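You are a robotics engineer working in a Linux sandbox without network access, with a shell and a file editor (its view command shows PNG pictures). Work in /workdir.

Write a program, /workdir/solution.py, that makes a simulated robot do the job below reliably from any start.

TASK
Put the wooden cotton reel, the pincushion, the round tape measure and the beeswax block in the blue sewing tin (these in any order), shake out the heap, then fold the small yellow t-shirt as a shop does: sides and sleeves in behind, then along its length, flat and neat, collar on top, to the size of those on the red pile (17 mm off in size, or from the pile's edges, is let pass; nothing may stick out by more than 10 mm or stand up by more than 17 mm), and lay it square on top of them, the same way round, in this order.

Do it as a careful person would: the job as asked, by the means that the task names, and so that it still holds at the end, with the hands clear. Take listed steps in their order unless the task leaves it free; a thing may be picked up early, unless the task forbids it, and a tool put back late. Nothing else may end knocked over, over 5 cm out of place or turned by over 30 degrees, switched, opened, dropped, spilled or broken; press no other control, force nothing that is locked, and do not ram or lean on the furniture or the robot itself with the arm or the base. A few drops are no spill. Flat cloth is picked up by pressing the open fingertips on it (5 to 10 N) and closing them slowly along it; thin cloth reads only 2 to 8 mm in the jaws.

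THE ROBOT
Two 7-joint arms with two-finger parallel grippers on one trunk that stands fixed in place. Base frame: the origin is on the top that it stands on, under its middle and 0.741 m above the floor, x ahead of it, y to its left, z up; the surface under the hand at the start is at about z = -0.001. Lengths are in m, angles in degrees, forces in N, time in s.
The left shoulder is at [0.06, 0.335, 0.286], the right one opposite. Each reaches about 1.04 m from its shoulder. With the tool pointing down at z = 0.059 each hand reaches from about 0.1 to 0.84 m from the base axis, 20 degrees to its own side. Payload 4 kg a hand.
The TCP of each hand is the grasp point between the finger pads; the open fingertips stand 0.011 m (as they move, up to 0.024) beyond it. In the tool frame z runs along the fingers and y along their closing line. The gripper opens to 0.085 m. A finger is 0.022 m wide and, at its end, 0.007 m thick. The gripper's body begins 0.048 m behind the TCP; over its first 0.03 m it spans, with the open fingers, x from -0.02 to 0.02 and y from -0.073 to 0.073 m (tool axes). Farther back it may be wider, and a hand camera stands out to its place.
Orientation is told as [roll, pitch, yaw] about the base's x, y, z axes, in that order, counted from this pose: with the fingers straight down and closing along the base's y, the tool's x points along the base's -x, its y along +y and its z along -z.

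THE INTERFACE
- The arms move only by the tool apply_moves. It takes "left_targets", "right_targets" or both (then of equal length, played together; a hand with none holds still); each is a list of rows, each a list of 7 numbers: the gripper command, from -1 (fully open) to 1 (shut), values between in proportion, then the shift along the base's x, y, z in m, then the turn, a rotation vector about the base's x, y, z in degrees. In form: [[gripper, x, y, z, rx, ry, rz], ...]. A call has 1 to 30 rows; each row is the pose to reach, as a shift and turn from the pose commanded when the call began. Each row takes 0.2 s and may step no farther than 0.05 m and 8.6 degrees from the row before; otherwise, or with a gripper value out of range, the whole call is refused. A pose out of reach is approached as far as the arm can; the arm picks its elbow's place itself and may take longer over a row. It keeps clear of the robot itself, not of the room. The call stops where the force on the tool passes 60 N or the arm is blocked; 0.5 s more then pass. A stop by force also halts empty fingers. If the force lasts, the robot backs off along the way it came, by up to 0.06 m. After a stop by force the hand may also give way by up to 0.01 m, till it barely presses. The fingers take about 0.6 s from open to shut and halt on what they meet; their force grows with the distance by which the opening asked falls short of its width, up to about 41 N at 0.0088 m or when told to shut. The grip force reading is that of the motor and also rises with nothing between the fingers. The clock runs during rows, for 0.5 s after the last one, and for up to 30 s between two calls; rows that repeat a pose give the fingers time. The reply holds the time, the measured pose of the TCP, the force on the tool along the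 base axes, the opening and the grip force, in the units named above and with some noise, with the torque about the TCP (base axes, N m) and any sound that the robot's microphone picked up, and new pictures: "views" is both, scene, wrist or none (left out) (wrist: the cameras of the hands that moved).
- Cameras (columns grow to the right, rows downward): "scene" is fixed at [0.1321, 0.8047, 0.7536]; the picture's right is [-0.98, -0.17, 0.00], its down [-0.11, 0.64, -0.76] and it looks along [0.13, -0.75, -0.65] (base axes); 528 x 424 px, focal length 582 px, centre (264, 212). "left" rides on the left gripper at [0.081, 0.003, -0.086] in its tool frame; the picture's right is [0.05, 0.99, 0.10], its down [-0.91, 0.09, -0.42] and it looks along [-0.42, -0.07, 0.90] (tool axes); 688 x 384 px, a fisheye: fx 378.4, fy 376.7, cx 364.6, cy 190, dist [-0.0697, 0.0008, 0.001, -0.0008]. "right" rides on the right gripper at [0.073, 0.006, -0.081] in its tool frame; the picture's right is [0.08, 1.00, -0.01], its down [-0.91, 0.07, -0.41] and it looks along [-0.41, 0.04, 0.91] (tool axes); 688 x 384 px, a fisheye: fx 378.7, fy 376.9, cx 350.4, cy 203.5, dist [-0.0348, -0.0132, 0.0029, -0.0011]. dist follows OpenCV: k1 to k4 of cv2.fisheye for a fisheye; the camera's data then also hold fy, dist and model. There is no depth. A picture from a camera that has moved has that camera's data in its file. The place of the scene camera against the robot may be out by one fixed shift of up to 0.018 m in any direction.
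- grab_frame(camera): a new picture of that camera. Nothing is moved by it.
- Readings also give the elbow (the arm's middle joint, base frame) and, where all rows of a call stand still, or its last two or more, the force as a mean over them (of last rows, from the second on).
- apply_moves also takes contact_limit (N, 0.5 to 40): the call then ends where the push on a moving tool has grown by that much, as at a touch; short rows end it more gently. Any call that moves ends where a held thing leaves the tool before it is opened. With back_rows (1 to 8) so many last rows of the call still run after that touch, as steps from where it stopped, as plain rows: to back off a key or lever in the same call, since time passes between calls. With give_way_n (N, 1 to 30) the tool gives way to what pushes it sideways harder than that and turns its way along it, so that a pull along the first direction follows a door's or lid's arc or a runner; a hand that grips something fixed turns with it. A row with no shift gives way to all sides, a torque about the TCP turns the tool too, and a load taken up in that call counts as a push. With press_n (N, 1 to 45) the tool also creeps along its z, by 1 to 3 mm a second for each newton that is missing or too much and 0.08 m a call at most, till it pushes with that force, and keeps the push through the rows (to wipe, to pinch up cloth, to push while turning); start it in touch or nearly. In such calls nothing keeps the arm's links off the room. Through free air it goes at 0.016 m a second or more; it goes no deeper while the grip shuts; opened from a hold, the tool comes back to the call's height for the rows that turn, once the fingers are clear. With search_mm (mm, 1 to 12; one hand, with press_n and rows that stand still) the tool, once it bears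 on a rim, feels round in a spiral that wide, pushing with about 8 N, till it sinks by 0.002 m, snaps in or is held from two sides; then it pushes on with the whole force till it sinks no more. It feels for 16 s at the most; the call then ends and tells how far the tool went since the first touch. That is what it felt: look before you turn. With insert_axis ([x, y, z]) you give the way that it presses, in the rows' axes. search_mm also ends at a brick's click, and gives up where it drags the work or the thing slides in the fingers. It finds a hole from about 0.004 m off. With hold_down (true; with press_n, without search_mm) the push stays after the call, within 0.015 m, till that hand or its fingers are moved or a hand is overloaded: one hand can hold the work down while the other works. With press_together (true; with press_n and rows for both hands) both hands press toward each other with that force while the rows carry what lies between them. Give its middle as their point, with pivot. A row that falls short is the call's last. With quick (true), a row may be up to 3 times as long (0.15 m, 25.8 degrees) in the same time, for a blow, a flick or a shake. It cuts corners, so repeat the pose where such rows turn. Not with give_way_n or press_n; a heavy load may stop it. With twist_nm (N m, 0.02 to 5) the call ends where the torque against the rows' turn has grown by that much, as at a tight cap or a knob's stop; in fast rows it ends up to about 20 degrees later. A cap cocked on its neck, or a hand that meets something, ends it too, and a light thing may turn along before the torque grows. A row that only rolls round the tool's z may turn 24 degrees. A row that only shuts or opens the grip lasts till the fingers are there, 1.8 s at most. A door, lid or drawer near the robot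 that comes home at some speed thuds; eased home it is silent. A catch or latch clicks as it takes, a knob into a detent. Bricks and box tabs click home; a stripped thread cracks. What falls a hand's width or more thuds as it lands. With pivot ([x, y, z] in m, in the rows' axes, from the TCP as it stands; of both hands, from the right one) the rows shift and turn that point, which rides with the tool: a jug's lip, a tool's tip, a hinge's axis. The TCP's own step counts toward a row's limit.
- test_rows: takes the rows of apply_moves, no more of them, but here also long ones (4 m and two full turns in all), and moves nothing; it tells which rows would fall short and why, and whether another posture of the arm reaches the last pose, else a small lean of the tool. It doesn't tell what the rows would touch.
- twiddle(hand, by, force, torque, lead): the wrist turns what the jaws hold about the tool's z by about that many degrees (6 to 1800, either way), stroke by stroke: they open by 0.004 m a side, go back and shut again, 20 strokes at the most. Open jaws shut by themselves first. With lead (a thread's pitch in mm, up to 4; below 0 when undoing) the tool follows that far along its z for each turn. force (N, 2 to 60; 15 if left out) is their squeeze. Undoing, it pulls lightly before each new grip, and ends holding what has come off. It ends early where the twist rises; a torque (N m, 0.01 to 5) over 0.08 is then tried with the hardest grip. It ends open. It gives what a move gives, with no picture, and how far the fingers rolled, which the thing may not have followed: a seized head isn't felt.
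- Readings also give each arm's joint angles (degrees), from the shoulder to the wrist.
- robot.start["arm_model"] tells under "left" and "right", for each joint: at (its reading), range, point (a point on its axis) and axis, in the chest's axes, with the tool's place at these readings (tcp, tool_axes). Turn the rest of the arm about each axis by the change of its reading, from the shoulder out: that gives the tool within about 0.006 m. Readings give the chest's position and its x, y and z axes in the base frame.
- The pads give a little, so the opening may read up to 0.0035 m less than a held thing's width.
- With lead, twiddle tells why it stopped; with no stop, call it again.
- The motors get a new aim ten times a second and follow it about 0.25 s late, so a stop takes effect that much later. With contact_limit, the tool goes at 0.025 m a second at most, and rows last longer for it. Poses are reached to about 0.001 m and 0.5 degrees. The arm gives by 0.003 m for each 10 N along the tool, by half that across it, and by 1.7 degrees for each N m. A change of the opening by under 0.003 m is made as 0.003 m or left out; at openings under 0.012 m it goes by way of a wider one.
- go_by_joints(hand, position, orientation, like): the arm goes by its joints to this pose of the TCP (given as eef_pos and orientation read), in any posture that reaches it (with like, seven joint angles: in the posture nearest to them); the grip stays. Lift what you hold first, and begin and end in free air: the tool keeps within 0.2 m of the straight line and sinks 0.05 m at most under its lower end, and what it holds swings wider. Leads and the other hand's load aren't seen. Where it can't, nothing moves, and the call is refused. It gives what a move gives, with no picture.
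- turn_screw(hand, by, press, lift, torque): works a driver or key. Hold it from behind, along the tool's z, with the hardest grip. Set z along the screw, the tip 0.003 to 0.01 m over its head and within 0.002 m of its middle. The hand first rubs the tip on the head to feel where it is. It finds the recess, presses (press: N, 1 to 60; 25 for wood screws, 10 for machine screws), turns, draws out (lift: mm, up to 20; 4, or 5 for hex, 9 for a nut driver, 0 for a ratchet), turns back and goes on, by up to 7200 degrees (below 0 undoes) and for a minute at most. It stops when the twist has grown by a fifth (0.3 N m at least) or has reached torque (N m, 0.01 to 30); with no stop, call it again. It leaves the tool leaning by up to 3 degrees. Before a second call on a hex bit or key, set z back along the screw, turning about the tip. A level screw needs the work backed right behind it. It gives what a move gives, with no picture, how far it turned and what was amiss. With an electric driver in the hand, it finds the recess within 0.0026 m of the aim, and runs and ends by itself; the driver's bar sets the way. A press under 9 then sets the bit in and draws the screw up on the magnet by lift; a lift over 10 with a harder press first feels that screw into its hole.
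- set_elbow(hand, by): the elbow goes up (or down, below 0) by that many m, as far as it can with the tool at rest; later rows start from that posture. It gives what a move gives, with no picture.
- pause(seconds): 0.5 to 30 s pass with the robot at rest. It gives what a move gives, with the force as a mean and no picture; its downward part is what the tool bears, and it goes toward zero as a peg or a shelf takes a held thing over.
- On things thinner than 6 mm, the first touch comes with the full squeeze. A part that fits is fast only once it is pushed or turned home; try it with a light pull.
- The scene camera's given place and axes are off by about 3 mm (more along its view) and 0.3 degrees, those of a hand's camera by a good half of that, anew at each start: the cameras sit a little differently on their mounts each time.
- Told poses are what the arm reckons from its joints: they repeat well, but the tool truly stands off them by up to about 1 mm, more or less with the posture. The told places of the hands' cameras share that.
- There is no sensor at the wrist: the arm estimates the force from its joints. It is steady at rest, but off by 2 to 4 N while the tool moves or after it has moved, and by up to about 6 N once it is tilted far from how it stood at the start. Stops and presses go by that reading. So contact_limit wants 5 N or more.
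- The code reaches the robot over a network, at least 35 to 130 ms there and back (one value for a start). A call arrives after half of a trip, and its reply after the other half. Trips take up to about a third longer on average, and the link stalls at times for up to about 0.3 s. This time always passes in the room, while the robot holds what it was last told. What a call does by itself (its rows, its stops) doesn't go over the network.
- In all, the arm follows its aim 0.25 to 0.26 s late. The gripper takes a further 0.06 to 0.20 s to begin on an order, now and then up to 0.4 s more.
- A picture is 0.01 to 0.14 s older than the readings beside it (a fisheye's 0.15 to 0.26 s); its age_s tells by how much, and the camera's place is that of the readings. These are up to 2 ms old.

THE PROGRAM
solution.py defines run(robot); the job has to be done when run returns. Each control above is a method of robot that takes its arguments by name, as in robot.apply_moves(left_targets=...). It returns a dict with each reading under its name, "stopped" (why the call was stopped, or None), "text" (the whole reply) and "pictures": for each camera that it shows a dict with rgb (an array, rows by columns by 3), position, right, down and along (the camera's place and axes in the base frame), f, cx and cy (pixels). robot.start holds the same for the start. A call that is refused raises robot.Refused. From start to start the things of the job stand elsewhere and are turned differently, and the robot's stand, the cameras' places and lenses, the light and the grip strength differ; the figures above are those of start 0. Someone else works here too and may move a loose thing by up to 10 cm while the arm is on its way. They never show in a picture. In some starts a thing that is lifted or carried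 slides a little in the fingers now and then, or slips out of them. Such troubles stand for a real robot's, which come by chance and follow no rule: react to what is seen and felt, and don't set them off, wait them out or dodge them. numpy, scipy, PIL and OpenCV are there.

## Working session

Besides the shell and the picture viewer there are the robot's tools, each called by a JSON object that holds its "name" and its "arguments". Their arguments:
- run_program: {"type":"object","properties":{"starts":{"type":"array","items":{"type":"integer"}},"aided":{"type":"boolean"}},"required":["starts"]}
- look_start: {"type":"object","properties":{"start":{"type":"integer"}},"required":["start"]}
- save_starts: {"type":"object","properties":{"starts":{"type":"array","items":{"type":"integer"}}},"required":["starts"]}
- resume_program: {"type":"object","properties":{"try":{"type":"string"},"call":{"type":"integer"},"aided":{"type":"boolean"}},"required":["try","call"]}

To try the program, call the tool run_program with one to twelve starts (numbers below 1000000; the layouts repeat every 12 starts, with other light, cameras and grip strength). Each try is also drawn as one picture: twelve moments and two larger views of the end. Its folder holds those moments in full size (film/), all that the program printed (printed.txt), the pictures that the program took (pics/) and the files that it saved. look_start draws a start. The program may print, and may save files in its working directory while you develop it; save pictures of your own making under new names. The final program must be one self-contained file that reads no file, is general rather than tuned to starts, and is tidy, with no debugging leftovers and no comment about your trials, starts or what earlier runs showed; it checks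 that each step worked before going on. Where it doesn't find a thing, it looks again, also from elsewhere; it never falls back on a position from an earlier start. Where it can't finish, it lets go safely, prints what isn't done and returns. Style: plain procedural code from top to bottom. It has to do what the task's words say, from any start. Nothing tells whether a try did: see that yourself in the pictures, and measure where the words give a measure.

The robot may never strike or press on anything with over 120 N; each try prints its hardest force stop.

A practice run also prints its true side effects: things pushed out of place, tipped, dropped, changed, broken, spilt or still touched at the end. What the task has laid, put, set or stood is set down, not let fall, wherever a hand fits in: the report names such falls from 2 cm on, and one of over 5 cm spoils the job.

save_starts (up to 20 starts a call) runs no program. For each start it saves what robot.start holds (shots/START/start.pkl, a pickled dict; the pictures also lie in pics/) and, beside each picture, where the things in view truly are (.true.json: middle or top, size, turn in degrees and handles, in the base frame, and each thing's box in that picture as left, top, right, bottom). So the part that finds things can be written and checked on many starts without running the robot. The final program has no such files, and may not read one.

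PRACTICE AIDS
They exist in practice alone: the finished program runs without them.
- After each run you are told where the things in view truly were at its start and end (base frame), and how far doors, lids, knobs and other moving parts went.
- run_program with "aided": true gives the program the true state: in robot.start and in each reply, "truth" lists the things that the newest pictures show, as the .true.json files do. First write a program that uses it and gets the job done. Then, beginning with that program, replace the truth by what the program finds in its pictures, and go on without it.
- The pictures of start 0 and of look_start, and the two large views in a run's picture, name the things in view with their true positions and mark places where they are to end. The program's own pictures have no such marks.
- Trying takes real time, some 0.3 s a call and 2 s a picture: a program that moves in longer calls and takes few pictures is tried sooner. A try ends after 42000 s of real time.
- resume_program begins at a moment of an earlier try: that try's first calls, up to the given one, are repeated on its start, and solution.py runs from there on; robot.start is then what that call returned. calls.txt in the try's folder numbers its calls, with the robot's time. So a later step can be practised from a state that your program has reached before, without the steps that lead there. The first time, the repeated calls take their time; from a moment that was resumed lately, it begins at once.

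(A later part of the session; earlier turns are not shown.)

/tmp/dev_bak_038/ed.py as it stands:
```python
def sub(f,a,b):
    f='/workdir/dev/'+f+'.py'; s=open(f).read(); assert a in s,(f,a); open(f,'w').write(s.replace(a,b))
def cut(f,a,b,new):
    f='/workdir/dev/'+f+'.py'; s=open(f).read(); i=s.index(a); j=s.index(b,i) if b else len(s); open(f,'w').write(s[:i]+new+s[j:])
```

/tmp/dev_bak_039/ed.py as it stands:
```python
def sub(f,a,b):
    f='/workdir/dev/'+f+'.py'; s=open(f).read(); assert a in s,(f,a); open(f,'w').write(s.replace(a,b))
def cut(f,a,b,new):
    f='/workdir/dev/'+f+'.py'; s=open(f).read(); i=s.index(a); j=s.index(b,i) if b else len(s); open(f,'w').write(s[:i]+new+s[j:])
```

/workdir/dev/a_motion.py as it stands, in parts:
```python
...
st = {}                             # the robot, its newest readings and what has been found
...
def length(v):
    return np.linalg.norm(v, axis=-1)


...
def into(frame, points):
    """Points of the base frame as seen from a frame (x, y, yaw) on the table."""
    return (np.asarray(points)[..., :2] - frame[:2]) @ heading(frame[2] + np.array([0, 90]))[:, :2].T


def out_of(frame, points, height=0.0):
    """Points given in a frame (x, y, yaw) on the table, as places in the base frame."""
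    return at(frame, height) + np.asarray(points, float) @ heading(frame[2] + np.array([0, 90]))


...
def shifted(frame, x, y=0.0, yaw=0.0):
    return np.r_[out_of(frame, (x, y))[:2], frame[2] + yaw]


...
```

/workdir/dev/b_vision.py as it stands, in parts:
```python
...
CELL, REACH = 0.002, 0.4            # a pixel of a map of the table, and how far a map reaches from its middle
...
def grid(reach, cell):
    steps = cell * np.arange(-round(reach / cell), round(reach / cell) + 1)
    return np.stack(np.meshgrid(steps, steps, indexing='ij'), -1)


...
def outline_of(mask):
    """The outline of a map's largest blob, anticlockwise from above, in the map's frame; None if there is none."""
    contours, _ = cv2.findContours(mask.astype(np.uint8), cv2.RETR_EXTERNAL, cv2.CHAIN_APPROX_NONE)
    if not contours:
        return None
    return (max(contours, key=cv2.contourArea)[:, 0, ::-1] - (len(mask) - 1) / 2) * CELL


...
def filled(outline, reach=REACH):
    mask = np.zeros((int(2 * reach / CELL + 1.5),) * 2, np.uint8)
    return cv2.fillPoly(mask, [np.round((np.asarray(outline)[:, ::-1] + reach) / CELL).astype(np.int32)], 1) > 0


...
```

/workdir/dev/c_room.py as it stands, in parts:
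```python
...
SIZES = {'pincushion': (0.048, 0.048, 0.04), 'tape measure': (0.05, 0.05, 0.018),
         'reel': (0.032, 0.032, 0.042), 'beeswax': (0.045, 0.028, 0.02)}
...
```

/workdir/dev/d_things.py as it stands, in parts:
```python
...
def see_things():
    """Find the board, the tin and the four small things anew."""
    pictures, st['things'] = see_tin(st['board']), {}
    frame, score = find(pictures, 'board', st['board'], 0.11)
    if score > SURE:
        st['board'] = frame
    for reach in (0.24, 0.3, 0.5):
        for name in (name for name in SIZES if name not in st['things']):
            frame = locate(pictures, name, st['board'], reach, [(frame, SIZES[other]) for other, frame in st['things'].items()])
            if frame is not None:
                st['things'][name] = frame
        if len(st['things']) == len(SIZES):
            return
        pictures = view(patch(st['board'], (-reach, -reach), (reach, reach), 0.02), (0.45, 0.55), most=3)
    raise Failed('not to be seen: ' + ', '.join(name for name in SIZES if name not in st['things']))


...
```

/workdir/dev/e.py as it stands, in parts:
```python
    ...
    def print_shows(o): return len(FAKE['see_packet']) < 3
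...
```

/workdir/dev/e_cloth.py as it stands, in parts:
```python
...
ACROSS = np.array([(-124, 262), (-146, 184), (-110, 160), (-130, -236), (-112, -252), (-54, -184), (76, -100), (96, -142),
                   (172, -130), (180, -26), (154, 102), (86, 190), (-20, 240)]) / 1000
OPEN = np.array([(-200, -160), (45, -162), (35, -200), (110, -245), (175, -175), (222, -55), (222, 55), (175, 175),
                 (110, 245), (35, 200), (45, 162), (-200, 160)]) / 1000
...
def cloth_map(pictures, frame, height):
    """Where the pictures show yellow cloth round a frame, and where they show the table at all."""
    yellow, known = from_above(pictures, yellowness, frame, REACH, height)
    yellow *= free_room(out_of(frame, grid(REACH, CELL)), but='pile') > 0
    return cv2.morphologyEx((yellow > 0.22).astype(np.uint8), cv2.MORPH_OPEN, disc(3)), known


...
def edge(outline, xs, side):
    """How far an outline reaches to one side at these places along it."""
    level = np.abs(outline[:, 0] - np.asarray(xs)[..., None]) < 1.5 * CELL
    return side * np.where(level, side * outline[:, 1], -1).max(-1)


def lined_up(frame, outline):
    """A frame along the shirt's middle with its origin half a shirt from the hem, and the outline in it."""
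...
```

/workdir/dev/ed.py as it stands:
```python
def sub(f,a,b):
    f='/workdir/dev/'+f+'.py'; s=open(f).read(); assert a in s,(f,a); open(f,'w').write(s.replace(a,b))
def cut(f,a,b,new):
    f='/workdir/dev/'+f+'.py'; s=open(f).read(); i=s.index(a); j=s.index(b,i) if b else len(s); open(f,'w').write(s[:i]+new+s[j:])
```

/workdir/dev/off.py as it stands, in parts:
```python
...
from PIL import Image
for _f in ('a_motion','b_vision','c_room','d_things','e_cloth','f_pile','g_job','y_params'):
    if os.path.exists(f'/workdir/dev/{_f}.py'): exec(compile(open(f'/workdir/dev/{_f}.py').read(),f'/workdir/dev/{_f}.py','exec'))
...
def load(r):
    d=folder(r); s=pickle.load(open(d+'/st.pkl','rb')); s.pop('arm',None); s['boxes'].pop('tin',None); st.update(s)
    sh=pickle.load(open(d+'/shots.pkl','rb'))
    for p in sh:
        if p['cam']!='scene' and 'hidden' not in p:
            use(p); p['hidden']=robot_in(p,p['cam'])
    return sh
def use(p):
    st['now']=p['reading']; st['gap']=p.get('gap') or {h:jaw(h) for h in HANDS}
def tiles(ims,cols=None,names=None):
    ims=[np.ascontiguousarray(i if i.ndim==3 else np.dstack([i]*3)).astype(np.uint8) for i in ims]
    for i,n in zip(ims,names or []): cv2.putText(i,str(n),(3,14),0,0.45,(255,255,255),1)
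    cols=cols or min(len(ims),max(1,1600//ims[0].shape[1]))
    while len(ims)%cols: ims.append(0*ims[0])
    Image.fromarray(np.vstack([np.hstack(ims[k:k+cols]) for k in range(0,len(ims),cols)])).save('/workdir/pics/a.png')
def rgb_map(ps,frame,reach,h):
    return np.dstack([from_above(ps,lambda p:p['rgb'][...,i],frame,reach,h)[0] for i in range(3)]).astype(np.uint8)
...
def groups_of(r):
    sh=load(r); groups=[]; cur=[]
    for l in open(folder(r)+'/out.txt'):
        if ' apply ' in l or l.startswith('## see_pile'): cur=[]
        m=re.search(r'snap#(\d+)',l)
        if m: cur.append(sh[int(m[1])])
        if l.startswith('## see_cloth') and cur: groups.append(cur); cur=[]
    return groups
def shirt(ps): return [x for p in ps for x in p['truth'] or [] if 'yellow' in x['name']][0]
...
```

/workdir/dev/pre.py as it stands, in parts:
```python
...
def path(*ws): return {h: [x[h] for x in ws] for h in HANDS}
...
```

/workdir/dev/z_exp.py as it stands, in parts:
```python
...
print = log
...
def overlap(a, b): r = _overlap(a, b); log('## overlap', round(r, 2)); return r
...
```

View /workdir/pics/a.png

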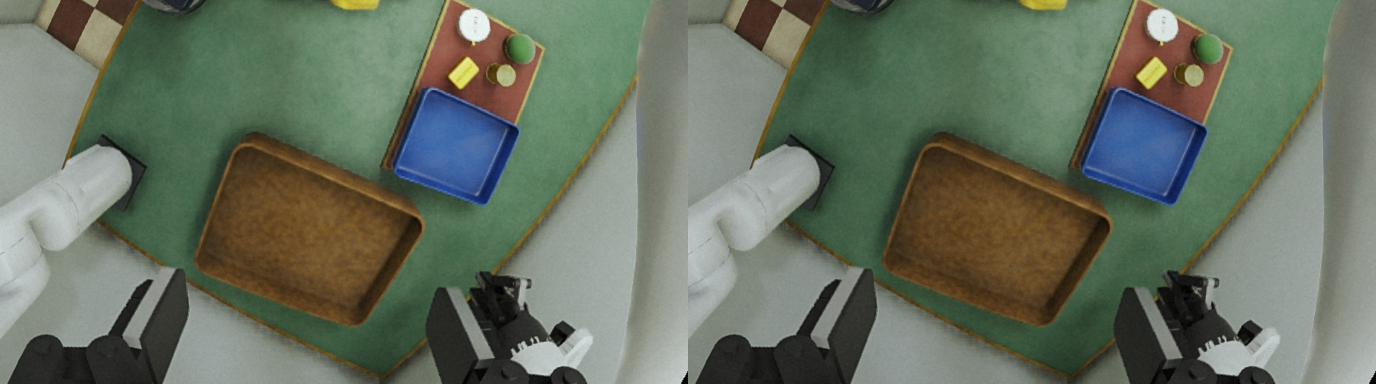

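```bash
cd /workdir && python3 - <<'EOF'
exec(open('/workdir/dev/ed.py').read())
sub('d_things',"for name in (name for name in SIZES if name not in st['things']):","for name in (name for name in reversed(SIZES) if name not in st['things']):")
EOF
grep -n "find no cloth" runs/039_start9/out.txt runs/032_start9/out.txt | head; n=$(grep -n "find no cloth" runs/039_start9/out.txt | head -1 | cut -d: -f1); sed -n "$((n-22)),$((n))p" runs/039_start9/out.txt | grep -v snap | sed -E 's/ q \[[^]]*\]//g; s/ +/ /g' | cut -c1-200; python3 dev/sc.py 0.32 1.2 c4 039.9:2,3,4 039.16:2
```

```text
runs/039_start9/out.txt:191:Starting again with the shirt: the fingers find no cloth
runs/032_start9/out.txt:168:Starting again with the shirt: the fingers find no cloth
[148] go_by 2s t 341.2 +2.8 | r [0.162 0.269 0.121] lean 16 gap 0.0249 F [-1.7, 2.8, 1.4]
[149] apply 3s t 342.4 +1.2 | l [ 0.404 0.444 -0.002] lean 0 gap 0.04 F [-0.8, -1.2, 2.6] | r [0.162 0.27 0.003] lean 16 gap 0.0405 F [-0.2, 1.7, 1.7]
[150] apply 32s t 344.9 +2.5 | l [ 0.412 0.426 -0.006] lean 0 gap 0.0033 F [-1.3, 1.5, 8.2] | r [ 0.167 0.252 -0.004] lean 16 gap 0.0024 F [-3.8, 3.3, 7.2]
[151] apply 60s t 348.6 +3.7 | l [0.505 0.198 0.017] lean 23 gap 0.0033 F [-0.6, 0.2, 2.8] | r [0.21 0.153 0.003] lean 23 gap 0.0024 F [-2.9, -0.5, 3.7]
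[152] apply 24s t 351.0 +2.4 | l [0.516 0.171 0.117] lean 23 gap 0.0253 F [-1.3, 1.5, -0.6] | r [0.221 0.127 0.107] lean 23 gap 0.0253 F [-2.9, 0.8, 0.9]
[153] go_by 3s t 355.4 +4.4 | r [0.339 0.082 0.285] lean 24 gap 0.0253 F [0.1, -0.5, -0.9]
[155] go_by 5s t 362.8 +7.4 | l [0.501 0.178 0.383] lean 21 gap 0.0253 F [0.8, -2.9, 4.4]
## see_cloth call 156 
[157] go_by 12s t 380.9 +18.1 cpu 9.8 | l [0.485 0.204 0.179] lean 3 gap 0.0253 F [-0.1, -1.1, 2.5]
[158] go_by 2s t 383.6 +2.7 | l [0.524 0.309 0.124] lean 0 gap 0.0253 F [1.7, -1.8, 3.0]
[159] go_by 7s t 394.1 +10.5 | r [0.592 0.174 0.125] lean 25 gap 0.0253 F [-0.3, 1.3, -1.6]
[160] apply 3s t 395.2 +1.1 | l [0.524 0.309 0.002] lean 0 gap 0.0499 F [-1.7, 0.4, 2.9] | r [0.592 0.174 0.008] lean 25 gap 0.0504 F [-1.5, 0.7, 0.8]
[161] apply 32s t 397.8 +2.6 | l [ 0.502 0.3 -0.005] lean 0 gap 0.004 F [4.0, 0.4, 8.5] | r [ 0.568 0.185 -0.004] lean 25 gap 0.0 F [0.2, -0.1, 1.2]
[162] apply 23s t 399.1 +1.3 | r [0.568 0.185 0.008] lean 25 gap 0.0249 F [-0.5, 1.1, 1.9]
[163] apply 17s t 400.1 +1.0 | r [0.585 0.178 0.012] lean 26 gap 0.0499 F [-1.3, 0.2, 2.7]
[164] apply 44s t 402.6 +2.5 | r [ 0.558 0.187 -0.004] lean 25 gap 0.0 F [-1.4, 0.2, 1.3]
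[165] apply 20s t 403.8 +1.2 | r [0.559 0.186 0.008] lean 25 gap 0.0249 F [0.1, 1.4, 0.4]
[166] apply 17s t 404.7 +0.9 | r [0.574 0.18 0.011] lean 25 gap 0.0499 F [-0.6, 1.1, 2.9]
[167] apply 46s t 407.3 +2.6 | r [ 0.549 0.188 -0.001] lean 25 gap 0.0 F [0.3, 0.8, 1.1]
[168] apply 25s t 408.6 +1.3 | r [0.548 0.187 0.011] lean 25 gap 0.0249 F [0.2, 0.7, 2.0]
Starting again with the shirt: the fingers find no cloth
```

View /workdir/pics/a.png

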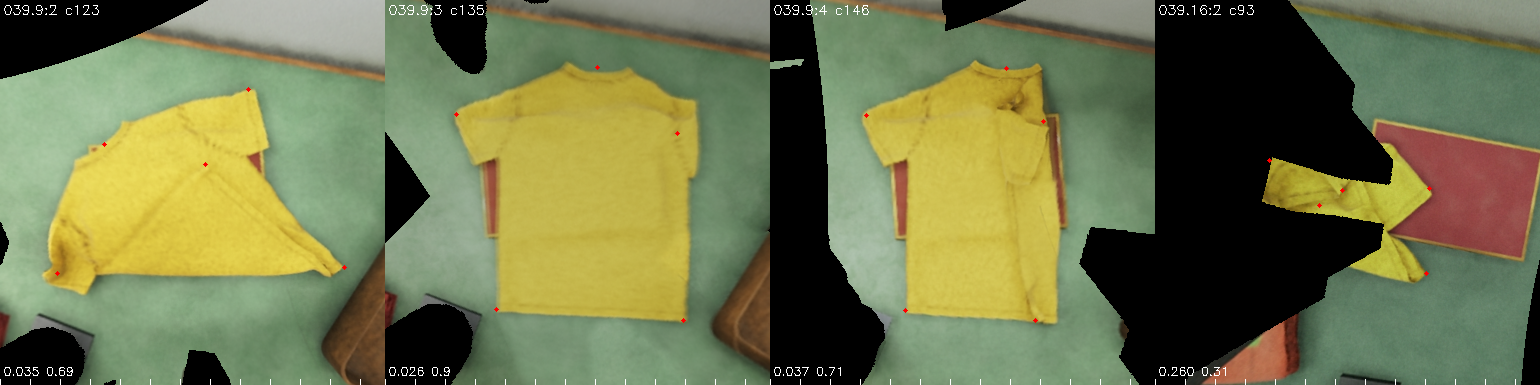

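```bash
cd /workdir && cat > /tmp/t3.py <<'EOF'
exec(open('/workdir/dev/off.py').read())
gs=groups_of('039.9'); print(st['table_z'])
ims=[]
for g in gs[5:7]:
    fr=np.r_[0.45,0.23,st['place'][2]]; CELL=0.001
    im=np.ascontiguousarray(rgb_map(g,fr,0.22,0.008)[::-1,::-1]); px=lambda p:((0.22-into(fr,p)[:,::-1])/0.001).astype(np.int32)
    for c in px(np.array([(0.592,0.174),(0.568,0.185),(0.549,0.188),(0.524,0.309),(0.502,0.3)])): cv2.circle(im,tuple(c.tolist()),3,(255,0,0),-1)
    CELL=0.002; use(g[-1]); m,k=cloth_map(g,fr,0.01); cv2.polylines(im,[px(out_of(fr,outline_of(m)))],1,(0,0,255))
    ims.append(im)
tiles(ims)
EOF
python3 /tmp/t3.py
```

```text
-0.008699817229928573
```

View /workdir/pics/a.png

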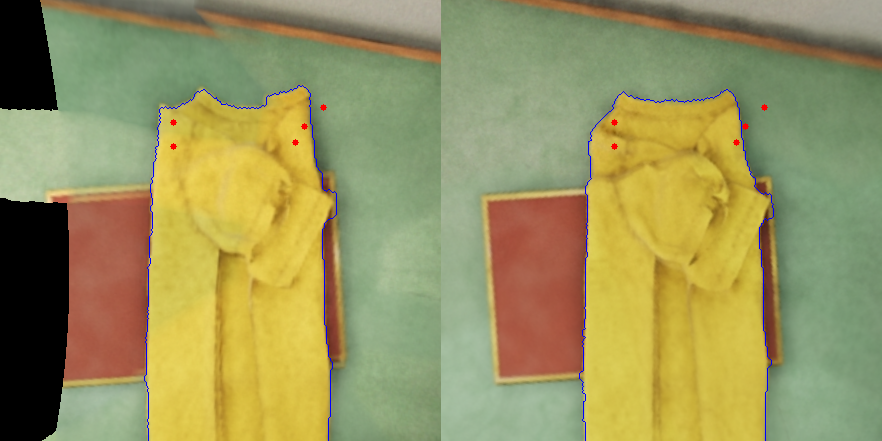

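```bash
cd /workdir && cat dev/ac.py && cat > dev/collect.py <<'EOF'
"""collect.py RUN...: outlines of all cloth states -> /tmp/states.pkl"""
exec(open('/workdir/dev/off.py').read())
F='/workdir/dev/states.pkl'
S=pickle.load(open(F,'rb')) if os.path.exists(F) else {}
for run in sys.argv[1:]:
  for d in sorted(glob.glob(f'/workdir/runs/{run}_start*')):
    r=run+'.'+d.split('start')[1]
    try: gs=groups_of(r)
    except Exception as e: print(r,e); continue
    for i,ps in enumerate(gs):
        if 0 in ps[-1]['gap'].values() or 'across' not in st: continue
        try: t=shirt(ps)
        except IndexError: continue
        use(ps[-1]); fr=st['across']; st['cloth'],_=cloth_map(ps,fr,0.008); o=outline_of(st['cloth'])
        if o is None or ps[0].get('level',0)>0.04: continue
        CELL=0.0025; im=rgb_map(ps,fr,0.33,0.008); CELL=0.002
        S[r,i]=dict(outline=o,up=print_shows(o),own=into(fr,np.array(t['own_corners']+[t['neck']])),im=im,call=ps[-1]['call'],open=t['lies_open'],after_tail=i>0 and 0 in gs[i-1][-1]['gap'].values())
pickle.dump(S,open(F,'wb')); print(len(S))
EOF
time python3 dev/collect.py 039 032
```

```text
"""ac.py SCALE COLS RUN.START...: every laid-across state"""
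exec(open('/workdir/dev/off.py').read())
scale,cols=float(sys.argv[1]),int(sys.argv[2]); ims=[];names=[]
for r in sys.argv[3:]:
    sh=load(r); cur=[]; last=None; L=open(folder(r)+'/out.txt').read().split('\n'); k=-1
    for i,l in enumerate(L):
        if ' apply ' in l or l.startswith('## see_pile'): cur=[]
        m=re.search(r'snap#(\d+)',l)
        if m: cur.append(sh[int(m[1])])
        if l.startswith('## see_cloth') and cur:
            ps,cur=cur,[]; k+=1
            if length(ps[0]['mid'][:2]-out_of(st['across'],(0.05,0))[:2])>0.002: continue
            fr=st['across']; reach=0.3; CELL=0.002/scale; im=np.ascontiguousarray(rgb_map(ps,fr,reach,0.008)[::-1,::-1]); px=lambda p:((reach-into(fr,p)[:,::-1])/CELL).astype(np.int32)
            with contextlib.suppress(IndexError):
                t=shirt(ps)
                for j,c in enumerate(px(t['own_corners']+[t['neck']])): cv2.putText(im,'0123N'[j],(int(c[0])-4,int(c[1])+4),0,0.4,(0,0,255),1)
            n=len(im); CELL=0.002; ims.append(im[n//10:n*8//10]); names.append(f'{r}:{k} '+L[i+1][10:16])
tiles(ims,cols,names)
251
real	0m29.690s
user	0m29.367s
sys	0m1.142s
```

```bash
cd /workdir && cat > /tmp/t4.py <<'EOF'
exec(open('/workdir/dev/off.py').read())
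SLEEVE = np.interp(np.arange(-120, 156, 4), (-120, 0, 86, 118, 156), (-120, 0, 90j, -35 + 90j, -45 + 128j)) / 1000
def sleeves(outline):
    smooth = ndimage.gaussian_filter1d(outline, 2, axis=0, mode='wrap') @ [1, 1j]
    run = np.cumsum(np.abs(np.diff(smooth, prepend=smooth[-1])))
    even, found = np.interp(np.arange(0, run[-1], 0.004), run, smooth), {}
    for side, shape in ((1, SLEEVE), (-1, SLEEVE.conj())):
        pieces = even.take(np.arange(len(even))[:, None] + side * (np.arange(len(shape)) - 30), mode='wrap')
        misfit = np.sqrt(pieces.var(1) + shape.var() - 2 * np.abs(pieces @ (shape - shape.mean()).conj()) / len(shape))
        tip = even[misfit.argmin()]
        found[side] = misfit.min(), np.array([tip.real, tip.imag])
    return found
S=pickle.load(open('/workdir/dev/states.pkl','rb'))
ims=[];names=[];rows=[]
for (r,i),s in S.items():
    f=sleeves(s['outline'])
    for side,(m,tip) in f.items():
        d=length(s['own']-tip); rows.append((m*1000,d[2:4].min()*1000,d.argmin()))
    if s['after_tail'] and i>3 and r[:3]=='039':
        im=np.ascontiguousarray(s['im'][::-1,::-1]); px=lambda p:((0.33-np.asarray(p)[...,::-1])/0.0025).astype(np.int32)
        for j,c in enumerate(px(s['own'])): cv2.putText(im,'0123N'[j],(int(c[0])-4,int(c[1])+4),0,0.4,(0,0,255),1)
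        for side,(m,tip) in f.items():
            if m<0.011: cv2.circle(im,tuple(px(tip).tolist()),7,(255,0,0),1)
        ims.append(im[25:195]); names.append(f'{r}:{i} {f[1][0]*1000:.0f} {f[-1][0]*1000:.0f}')
rows=np.array(rows)
for lo in range(2,16):
    k=(rows[:,0]>=lo)&(rows[:,0]<lo+1); print(lo,k.sum(),(rows[k,1]<20).sum(),(rows[k,1]<40).sum())
print(len(ims)); tiles(ims[:42],6,names)
EOF
python3 /tmp/t4.py
```

```text
2 0 0 0
3 6 5 6
4 30 26 30
5 29 22 26
6 38 27 27
7 50 27 32
8 61 19 26
9 49 7 20
10 69 13 34
11 69 6 19
12 35 3 5
13 29 0 0
14 19 1 3
15 13 2 3
38
```

View /workdir/pics/a.png

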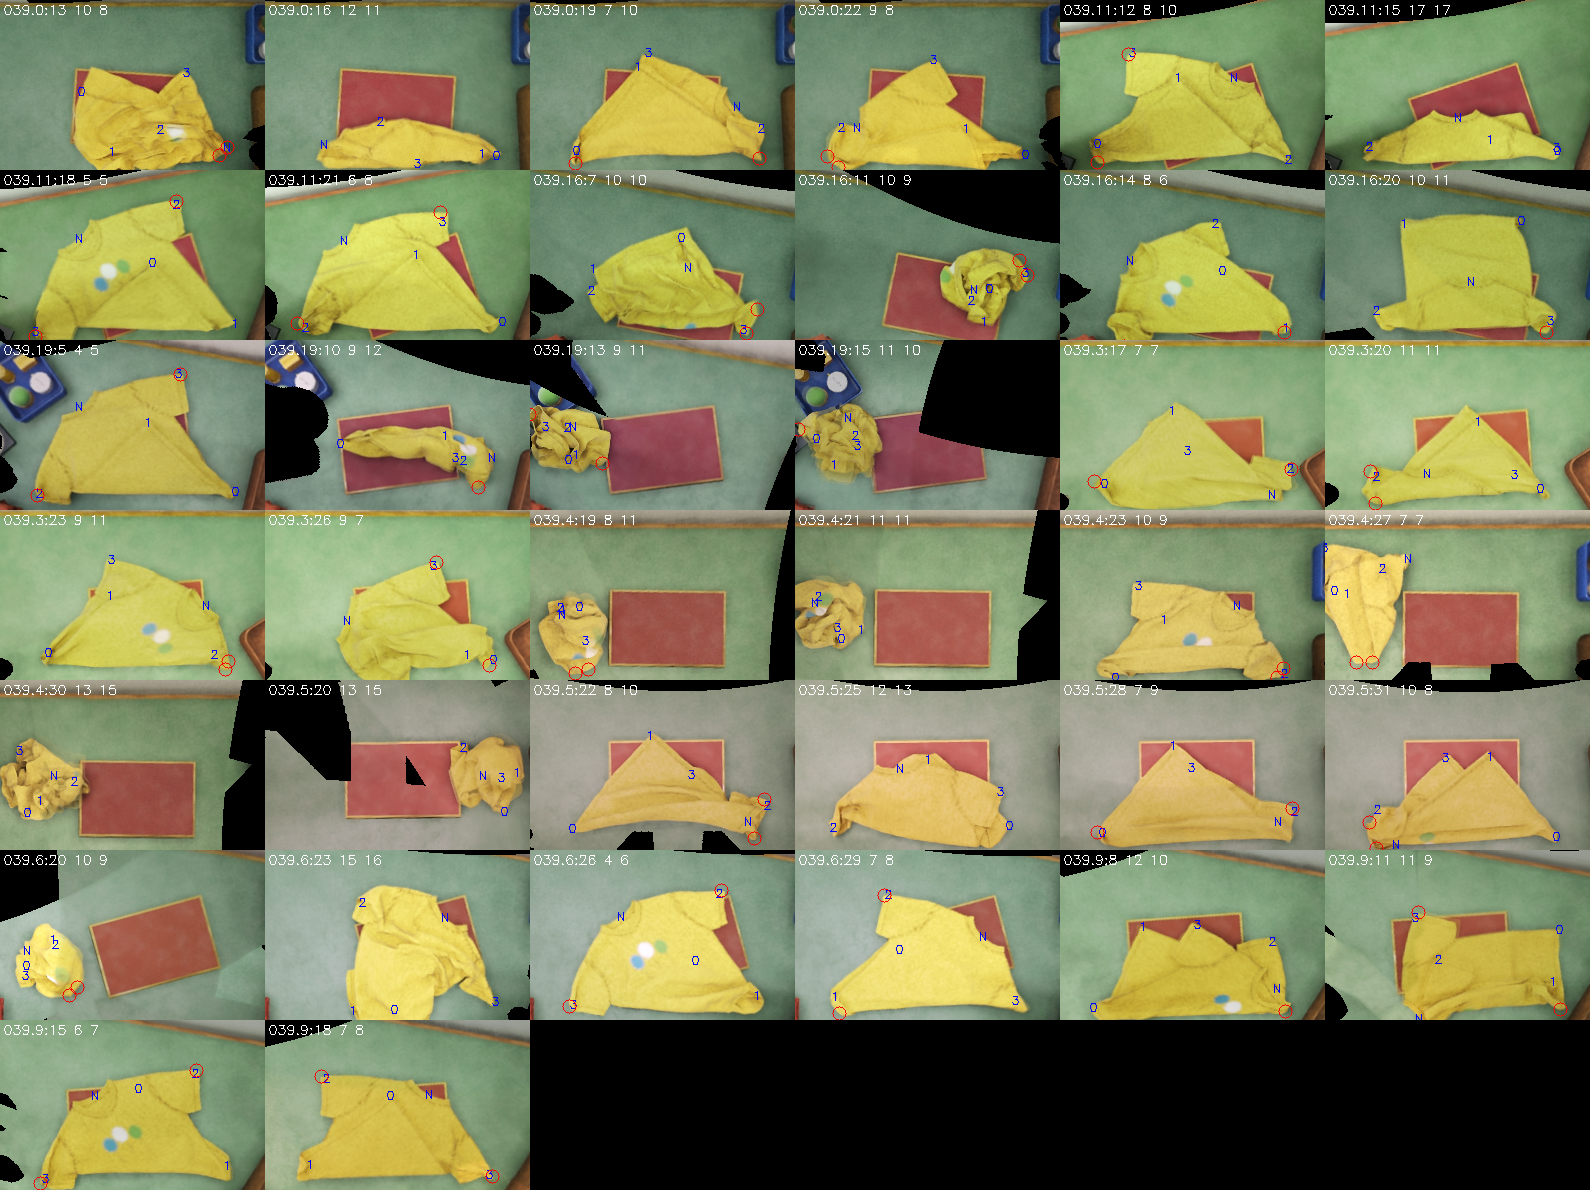

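```bash
cd /workdir && cat > /tmp/t5.py <<'EOF'
exec(open('/workdir/dev/off.py').read())
def middle_of(outline): return grid(REACH, CELL)[filled(outline)].mean(0)
def best_fit(outline, shape, most):
    middle, own = middle_of(outline), middle_of(shape)
    return max((shifted(np.r_[middle, yaw], *-own) for yaw in range(-most, most + 1, 3)), key=lambda frame: overlap(into(frame, outline), shape))
st['table_z']=0
S=pickle.load(open('/workdir/dev/states.pkl','rb'))
out=[];op=[]
for (r,i),s in S.items():
    o=s['outline']
    if s['after_tail']:
        f=best_fit(o,ACROSS,24); tip=o[(o[:,0]+0.35*np.abs(o[:,1]-o[:,1].mean())).argmax()]; d=length(s['own']-tip)
        out.append(f"{r}:{i} {overlap(o,ACROSS):.2f}>{overlap(into(f,o),ACROSS):.2f}{'u' if s['up'] else ''} {f[2]:.0f} {'0123N'[d.argmin()]}/{d.min()*1000:.0f}")
    elif s['open']>0.8:
        f,oo=lined_up(np.zeros(3),o); op.append(f"{r}:{i} {s['open']} {overlap(oo,OPEN):.2f} {(oo.max(0)*1000).round()} {oo[:,1].min()*1000:.0f}")
print('; '.join(out)); print('; '.join(op))
EOF
python3 /tmp/t5.py
```

```text
039.0:2 0.88>0.93 3 3/6; 039.0:13 0.49>0.67u 6 0/65; 039.0:16 0.26>0.37 18 N/72; 039.0:19 0.63>0.69 9 3/13; 039.0:22 0.54>0.66 9 3/7; 039.11:2 0.90>0.94 3 3/5; 039.11:12 0.71>0.72 6 3/2; 039.11:15 0.35>0.39 18 1/102; 039.11:18 0.84>0.92u 3 2/10; 039.11:21 0.85>0.92 3 3/24; 039.16:3 0.75>0.89 9 3/10; 039.16:7 0.61>0.65 6 0/27; 039.16:11 0.14>0.26 21 3/67; 039.16:14 0.64>0.81u 9 2/9; 039.16:20 0.70>0.80 0 0/13; 039.19:2 0.83>0.92 3 3/4; 039.19:5 0.88>0.92 3 3/2; 039.19:10 0.21>0.27 -3 0/56; 039.19:13 0.09>0.24 -18 3/56; 039.19:15 0.13>0.25 -18 N/40; 039.2:2 0.85>0.93 0 3/8; 039.3:2 0.90>0.93 3 3/9; 039.3:17 0.54>0.66 18 1/21; 039.3:20 0.51>0.53 6 1/47; 039.3:23 0.63>0.71u 6 3/7; 039.3:26 0.54>0.69 15 3/11; 039.4:2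 0.90>0.93 0 3/11; 039.4:19 0.14>0.23u 18 2/28; 039.4:21 0.08>0.25u 24 2/93; 039.4:23 0.58>0.66u 6 3/13; 039.4:27 0.11>0.42 -24 3/17; 039.4:30 0.10>0.27 -24 3/38; 039.5:2 0.85>0.94 3 3/9; 039.5:20 0.01>0.25 -21 2/92; 039.5:22 0.50>0.53 9 1/5; 039.5:25 0.56>0.60 3 1/22; 039.5:28 0.53>0.61 15 1/2; 039.5:31 0.52>0.59 9 1/12; 039.6:2 0.85>0.92 3 3/4; 039.6:20 0.13>0.21 21 1/49; 039.6:23 0.55>0.68 24 2/55; 039.6:26 0.78>0.94u 0 2/9; 039.6:29 0.71>0.74 3 2/6; 039.7:2 0.91>0.94 0 3/8; 039.9:2 0.87>0.95 3 3/6; 039.9:8 0.51>0.63 12 1/7; 039.9:11 0.47>0.64 15 3/13; 039.9:15 0.70>0.81u 0 2/10; 039.9:18 0.75>0.74 3 2/12; 032.0:2 0.87>0.93 0 3/6; 032.11:2 0.90>0.94 3 3/3; 032.16:3 0.61>0.71u 3 0/9; 032.16:7 0.35>0.64u 18 0/2; 032.2:2 0.91>0.94 0 3/9; 032.2:7 0.69>0.79u 6 3/25; 032.28:2 0.88>0.93 0 3/7; 032.28:7 0.72>0.77u 0 3/30; 032.31:2 0.90>0.94 0 3/5; 032.4:2 0.90>0.95 0 3/5; 032.5:2 0.90>0.93 0 3/7; 032.6:2 0.87>0.94 3 3/12; 032.7:2 0.91>0.94 0 3/5; 032.9:2 0.85>0.94 3 3/5; 032.9:7 0.52>0.63u 12 1/5
039.0:3 0.9 0.92 [217. 243.] -208; 039.11:3 0.96 0.96 [224. 242.] -243; 039.11:22 0.94 0.95 [227. 237.] -200; 039.19:6 0.91 0.91 [223. 228.] -210; 039.2:3 0.91 0.91 [218. 221.] -255; 039.3:3 0.9 0.91 [224. 222.] -227; 039.4:3 0.96 0.94 [235. 260.] -233; 039.5:3 0.93 0.92 [215. 241.] -238; 039.6:3 0.94 0.95 [227. 251.] -238; 039.7:3 0.93 0.94 [226. 227.] -255; 039.9:3 0.9 0.90 [225. 226.] -182; 032.0:3 0.91 0.93 [222. 243.] -198; 032.11:3 0.95 0.95 [229. 240.] -245; 032.2:3 0.91 0.93 [223. 241.] -202; 032.28:3 0.94 0.96 [226. 244.] -240; 032.31:3 0.93 0.94 [229. 215.] -256; 032.4:3 0.96 0.96 [225. 248.] -240; 032.5:3 0.9 0.90 [218. 227.] -198; 032.6:3 0.92 0.94 [225. 249.] -197; 032.7:3 0.91 0.93 [227. 236.] -204; 032.9:3 0.89 0.90 [220. 239.] -190
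```

```bash
cd /workdir && python3 dev/sc.py 0.25 0.8 c8 :5 039.0 039.2 039.3 039.4 039.5 039.6 039.7 039.11 && cp pics/a.png /tmp/a1.png && python3 dev/sc.py 0.16 1.25 c8 :6 039.0 039.2 039.3 039.4 039.5 039.6 039.7 039.11 && cp pics/a.png /tmp/a2.png &&  python3 dev/sc.py 0.25 0.8 c8 :7 039.0 039.2 039.3 039.4 039.5 039.6 039.7 039.11 && python3 -c "
from PIL import Image; import numpy as np
a=[np.array(Image.open(f)) for f in ('/tmp/a1.png','/tmp/a2.png','pics/a.png')]; w=min(x.shape[1] for x in a); Image.fromarray(np.vstack([x[:,:w] for x in a])).save('pics/a.png')"
```

```text
(no output)
```

View /workdir/pics/a.png

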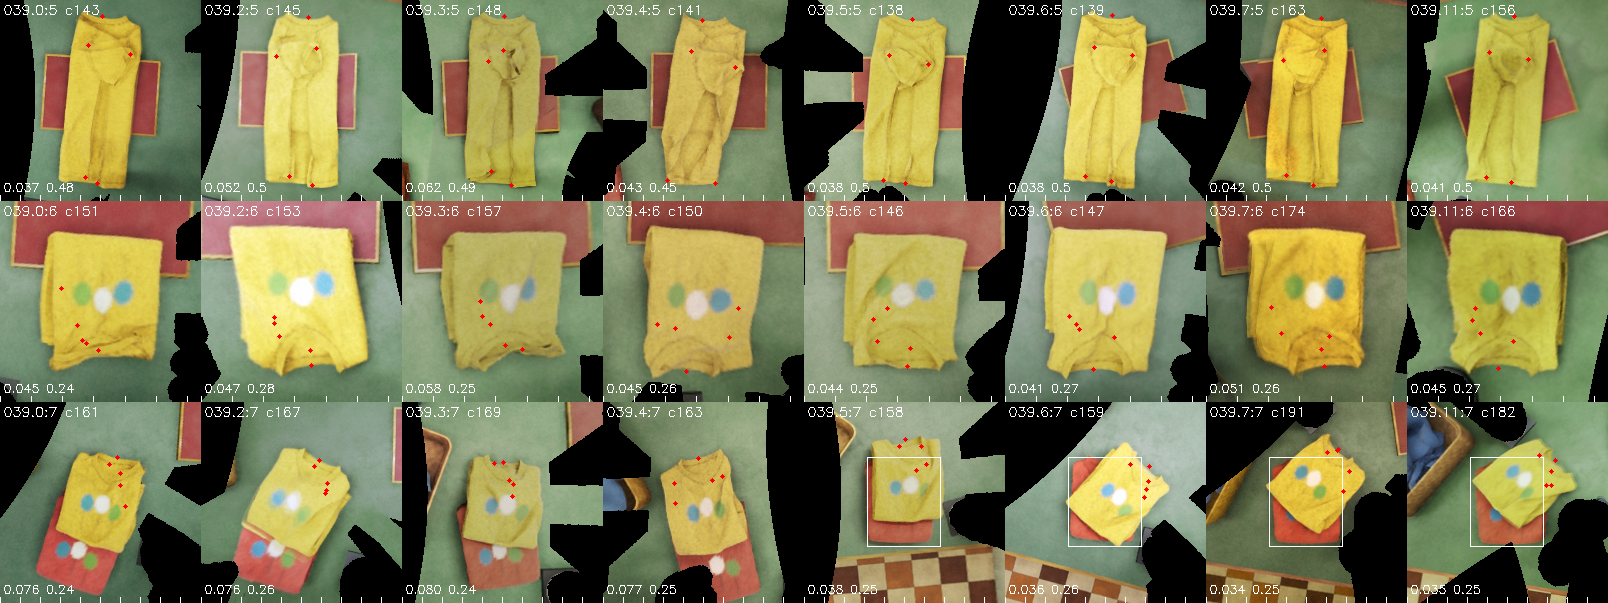

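```bash
cd /workdir && cat > dev/strip.py <<'EOF'
"""strip.py RUN.START[:i]...: edges of the strip and of the packet in the frame of the open shirt (state i)"""
exec(open('/workdir/dev/off.py').read())
mm=lambda a:(np.asarray(a)*1000).round().astype(int)
for a in sys.argv[1:]:
    r,_,i=a.partition(':'); i=int(i or 3); gs=groups_of(r)
    def out(k,fr,h): use(gs[k][-1]); return outline_of(cloth_map(gs[k],fr,h)[0])
    fr,o=lined_up(st['place'],out(i,st['place'],0.004))
    xs=np.array([-0.18,-0.12,-0.06,0,0.06,0.11,0.15]); o=out(i+2,fr,0.01); L,R=edge(o,xs,1),edge(o,xs,-1)
    print(r,'strip mid',mm((L+R)/2),'w',mm(L-R),'len',mm(np.ptp(o[:,0])),end=' ')
    xs=np.array([-0.205,-0.17,-0.11,-0.05]); o=out(i+3,fr,0.016); L,R=edge(o,xs,1),edge(o,xs,-1)
    n0=into(fr,shirt(gs[i+2])['neck']); n1=into(fr,shirt(gs[i+3])['neck'])
    print('| packet L',mm(L),'R',mm(R),'neck',mm(n0),mm(n1),'x',mm([o[:,0].min(),o[:,0].max()]))
EOF
python3 dev/strip.py 039.0 039.2 039.3 039.4 039.5 039.6 039.7 039.11 039.11:22 032.0 032.4 032.5 032.6 032.7 032.11 032.31
```

```text
039.0 strip mid [ -8  -9 -12 -14 -16 -18 -21] w [168 170 168 168 168 180 174] len 436 | packet L [52 76 78 74] R [-108 -110 -110 -108] neck [215  -7] [-193   -1] x [-238  -18]
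039.2 strip mid [-5 -4 -1 -3 -6 -9 -9] w [182 184 182 178 172 178 170] len 438 | packet L [68 76 78 90] R [-122 -118 -108  -98] neck [206 -21] [-236  -32] x [-252  -16]
039.3 strip mid [ -3   0  -6 -10 -11 -15 -11] w [170 172 172 176 174 182 174] len 436 | packet L [72 86 96 92] R [ -98  -90  -94 -100] neck [210 -13] [-206  -11] x [-246  -26]
039.4 strip mid [ 0  6  4 -2 -4 -8 -7] w [128 144 168 172 172 180 178] len 428 | packet L [74 78 88 92] R [-92 -90 -94 -96] neck [215  18] [-262    2] x [-274  -32]
039.5 strip mid [ 3  6  3  3  4  2 -2] w [174 180 186 178 180 184 176] len 426 | packet L [76 90 94 92] R [-92 -84 -86 -90] neck [209  -2] [-228  -16] x [-234  -18]
039.6 strip mid [ 4  7  2  1  1  2 -2] w [176 174 180 174 174 176 176] len 434 | packet L [70 86 92 90] R [-84 -86 -88 -92] neck [215   2] [-247    2] x [-260  -22]
039.7 strip mid [ 4  7  4  1 -2 -2 -7] w [180 182 184 182 180 184 178] len 436 | packet L [80 98 96 94] R [-92 -92 -90 -94] neck [211 -30] [-235  -32] x [-252  -16]
039.11 strip mid [3 6 4 4 3 1 0] w [174 180 180 180 178 178 176] len 432 | packet L [82 80 96 96] R [-88 -94 -94 -92] neck [216  -1] [-241    6] x [-250  -20]
039.11 strip mid [ 6  6  5  1  0  0 -2] w [172 176 178 174 168 168 164] len 440 | packet L [86 80 84 88] R [-66 -92 -92 -92] neck [221  -4] [-171    8] x [-212   -2]
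032.0 strip mid [ -5  -5  -6 -10 -13 -17 -21] w [158 166 176 176 178 182 178] len 434 | packet L [46 70 72 72] R [-116 -116 -114 -112] neck [220 -10] [-199  -10] x [-244  -16]
032.4 strip mid [-20 -14   2  -1  -2  -6  -8] w [196 188 172 174 176 180 184] len 440 | packet L [94 92 86 86] R [-114 -108 -106 -108] neck [185 -11] [-242  -19] x [-260  -40]
032.5 strip mid [ -4  -5 -12 -14 -17 -19 -22] w [164 170 180 180 178 186 180] len 430 | packet L [50 78 78 78] R [-114 -116 -110 -108] neck [213  -2] [-231   -5] x [-248  -18]
032.6 strip mid [ 5  6  4  1  1 -1 -2] w [186 188 188 178 178 178 176] len 430 | packet L [76 84 92 94] R [-82 -96 -94 -98] neck [217   7] [-252   12] x [-268  -22]
032.7 strip mid [ 9  6  5  3 -2 -4 -6] w [166 180 182 178 180 180 176] len 446 | packet L [84 98 98 92] R [-74 -82 -86 -90] neck [218 -15] [-210   -7] x [-262  -30]
032.11 strip mid [-2  0  0  0 -2 -3 -6] w [164 176 180 176 176 174 176] len 430 | packet L [68 74 88 88] R [ -94 -108 -104  -98] neck [216 -13] [-272  -25] x [-280  -28]
032.31 strip mid [1 4 5 5 5 8 2] w [178 184 182 182 182 192 188] len 442 | packet L [  2 132 116 110] R [-86 -88 -88 -84] neck [220 -12] [-166   34] x [-206    4]
```

```bash
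cd /workdir && grep -n "move_tin\|^cost\|^why\|^goal" runs/039_start7/out.txt | tail -22 | cut -c1-200; grep -n "^cost\|^why\|^goal\|Starting\|survey" runs/039_start19/out.txt | head -40 | cut -c1-170
```

```text
110:## move_tin call 97 [ 0.176  0.462 84.294]
294:cost 1022 g
295:why r0/10 s 1003 room 0.105 other 0.012 joint 24 miss 0.003 [ 74  61   0  34 -15  81 -78] [0.166 0.379 0.153]
296:why r2/10 s 1007 room 0.085 other 0.004 joint 15 miss 0.000 [ 83  75   8  25  -8  80 -85] [0.166 0.379 0.005]
297:goal {'right': (array([ 74.47 ,  60.55 ,   0.   ,  33.507, -15.198,  80.624, -78.387]), array([0.166, 0.379, 0.153]))} [array([156.3,  26.1,  -5.3,  96.1,   2.9,  58. ,  46.4]), array([ 74.8,  59.
313:    move_tin(home)
317:  File "solution.py", line 989, in move_tin
16:## survey call 14 (array([  0.935,  -0.242, 129.5  ]), np.float64(-0.009299963445918902))
124:cost 1045 g
125:why l0/24 s 1000 room 0.071 other 0.049 joint 17 miss 0.024 [-119  -25 -155  128  -23   66  -32] [0.117 0.167 0.126]
126:why l1/24 s 1002 room 0.074 other 0.049 joint 6 miss 0.006 [-144  -37 -160  139  -41   47   10] [0.117 0.167 0.047]
127:why l2/24 s 1003 room 0.024 other 0.049 joint 5 miss 0.006 [-148  -47 -165  140  -51   39   20] [ 0.117  0.167 -0.003]
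128:why l3/24 s 1000 room 0.062 other 0.035 joint 14 miss 0.006 [-139  -40 -161  131  -33   50    8] [0.143 0.166 0.035]
129:why l4/24 s 1000 room 0.081 other 0.039 joint 16 miss 0.005 [-129  -29 -158  129  -22   50    2] [0.168 0.165 0.07 ]
130:why l5/24 s 1000 room 0.070 other 0.042 joint 16 miss 0.005 [-126  -26 -159  122  -13   60    4] [0.194 0.163 0.108]
131:why l6/24 s 1000 room 0.062 other 0.058 joint 15 miss 0.005 [-125  -23 -160  115   -6   68    9] [0.22  0.162 0.145]
132:why l7/24 s 1000 room 0.080 other 0.046 joint 14 miss 0.005 [-108  -25 -161  102    3   87  -13] [0.199 0.138 0.214]
133:why l8/24 s 1000 room 0.071 other 0.046 joint 13 miss 0.005 [-105  -22 -162   93    2  100  -16] [0.178 0.113 0.281]
134:why l9/24 s 1001 room 0.072 other 0.070 joint 8 miss 0.003 [ -90  -18 -165   85   11  109  -33] [0.156 0.088 0.346]
135:why l10/24 s 1005 room 0.052 other 0.086 joint 1 miss 0.002 [ -90  -13 -165   74    8  116  -33] [0.135 0.064 0.413]
136:why l11/24 s 1003 room 0.051 other 0.082 joint 5 miss 0.003 [ -92  -13 -165   71   -4  112  -34] [0.093 0.014 0.408]
137:why l12/24 s 1001 room 0.063 other 0.078 joint 8 miss 0.003 [ -92  -16 -166   68  -13  109  -37] [ 0.051 -0.035  0.404]
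138:why l13/24 s 1001 room 0.063 other 0.078 joint 8 miss 0.003 [ -92  -16 -166   68  -13  109  -37] [ 0.051 -0.035  0.404]
139:why l14/24 s 1001 room 0.063 other 0.078 joint 8 miss 0.003 [ -92  -16 -166   68  -13  109  -37] [ 0.051 -0.035  0.404]
140:why l15/24 s 1001 room 0.078 other 0.058 joint 9 miss 0.005 [ -97  -21 -166   74  -17  107  -30] [ 0.057 -0.028  0.355]
141:why l16/24 s 1001 room 0.062 other 0.058 joint 10 miss 0.005 [-100  -18 -164   84  -15  102  -23] [0.09  0.01  0.325]
142:why l17/24 s 1000 room 0.074 other 0.030 joint 13 miss 0.006 [-108  -23 -162   88  -15  104  -12] [0.122 0.048 0.297]
143:why l18/24 s 1000 room 0.072 other 0.030 joint 15 miss 0.006 [-113  -24 -160   96  -11   96   -3] [0.157 0.089 0.249]
144:why l19/24 s 1000 room 0.077 other 0.030 joint 17 miss 0.006 [-118  -27 -158  103   -9   87    5] [0.193 0.131 0.201]
145:why l20/24 s 1000 room 0.063 other 0.058 joint 15 miss 0.005 [-123  -23 -155  114   -6   69   12] [0.228 0.172 0.151]
146:why l21/24 s 1000 room 0.060 other 0.078 joint 14 miss 0.003 [-130  -22 -153  125   -7   51   22] [0.263 0.213 0.102]
147:why l22/24 s 1000 room 0.032 other 0.078 joint 20 miss 0.003 [-140  -31 -153  125  -10   42   34] [0.298 0.254 0.054]
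148:why l23/24 s 1002 room 0.017 other 0.078 joint 18 miss 0.003 [-146  -39 -157  126  -14   33   39] [0.307 0.265 0.002]
149:goal {'left': (array([-118.852,  -25.335, -155.   ,  127.604,  -22.973,   65.785,  -32.065]), array([0.117, 0.167, 0.126])), 'right': (array([ 50.146,  55.682,   0.  
150:Starting again with the shirt: the arms do not reach
181:cost 44 g
182:why l0/24 s 1000 room 0.072 other 0.030 joint 17 miss 0.024 [-119  -25 -155  127  -20   66  -29] [0.123 0.181 0.126]
183:why l1/24 s 1002 room 0.074 other 0.033 joint 7 miss 0.006 [-144  -37 -159  138  -36   48   10] [0.123 0.181 0.047]
184:why l2/24 s 1002 room 0.024 other 0.048 joint 7 miss 0.006 [-147  -47 -164  138  -44   39   19] [ 0.123  0.181 -0.003]
185:why l3/24 s 1000 room 0.062 other 0.035 joint 15 miss 0.006 [-139  -41 -160  130  -30   51    9] [0.147 0.176 0.035]
186:why l4/24 s 1000 room 0.081 other 0.041 joint 16 miss 0.005 [-129  -29 -158  129  -21   51    4] [0.171 0.172 0.07 ]
187:why l5/24 s 1000 room 0.070 other 0.044 joint 17 miss 0.005 [-126  -26 -158  122  -13   60    5] [0.196 0.167 0.108]
188:why l6/24 s 1000 room 0.063 other 0.058 joint 15 miss 0.005 [-124  -23 -160  115   -6   68    9] [0.22  0.162 0.145]
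189:why l7/24 s 1000 room 0.081 other 0.046 joint 14 miss 0.005 [-108  -25 -161  102    2   87  -12] [0.199 0.138 0.214]
190:why l8/24 s 1000 room 0.071 other 0.046 joint 13 miss 0.005 [-105  -22 -162   93    2  100  -16] [0.178 0.113 0.281]
191:why l9/24 s 1001 room 0.073 other 0.075 joint 8 miss 0.003 [ -90  -18 -164   85   11  109  -32] [0.156 0.088 0.346]
192:why l12/24 s 1001 room 0.064 other 0.078 joint 8 miss 0.003 [ -91  -16 -165   68  -14  109  -36] [ 0.051 -0.035  0.404]
```

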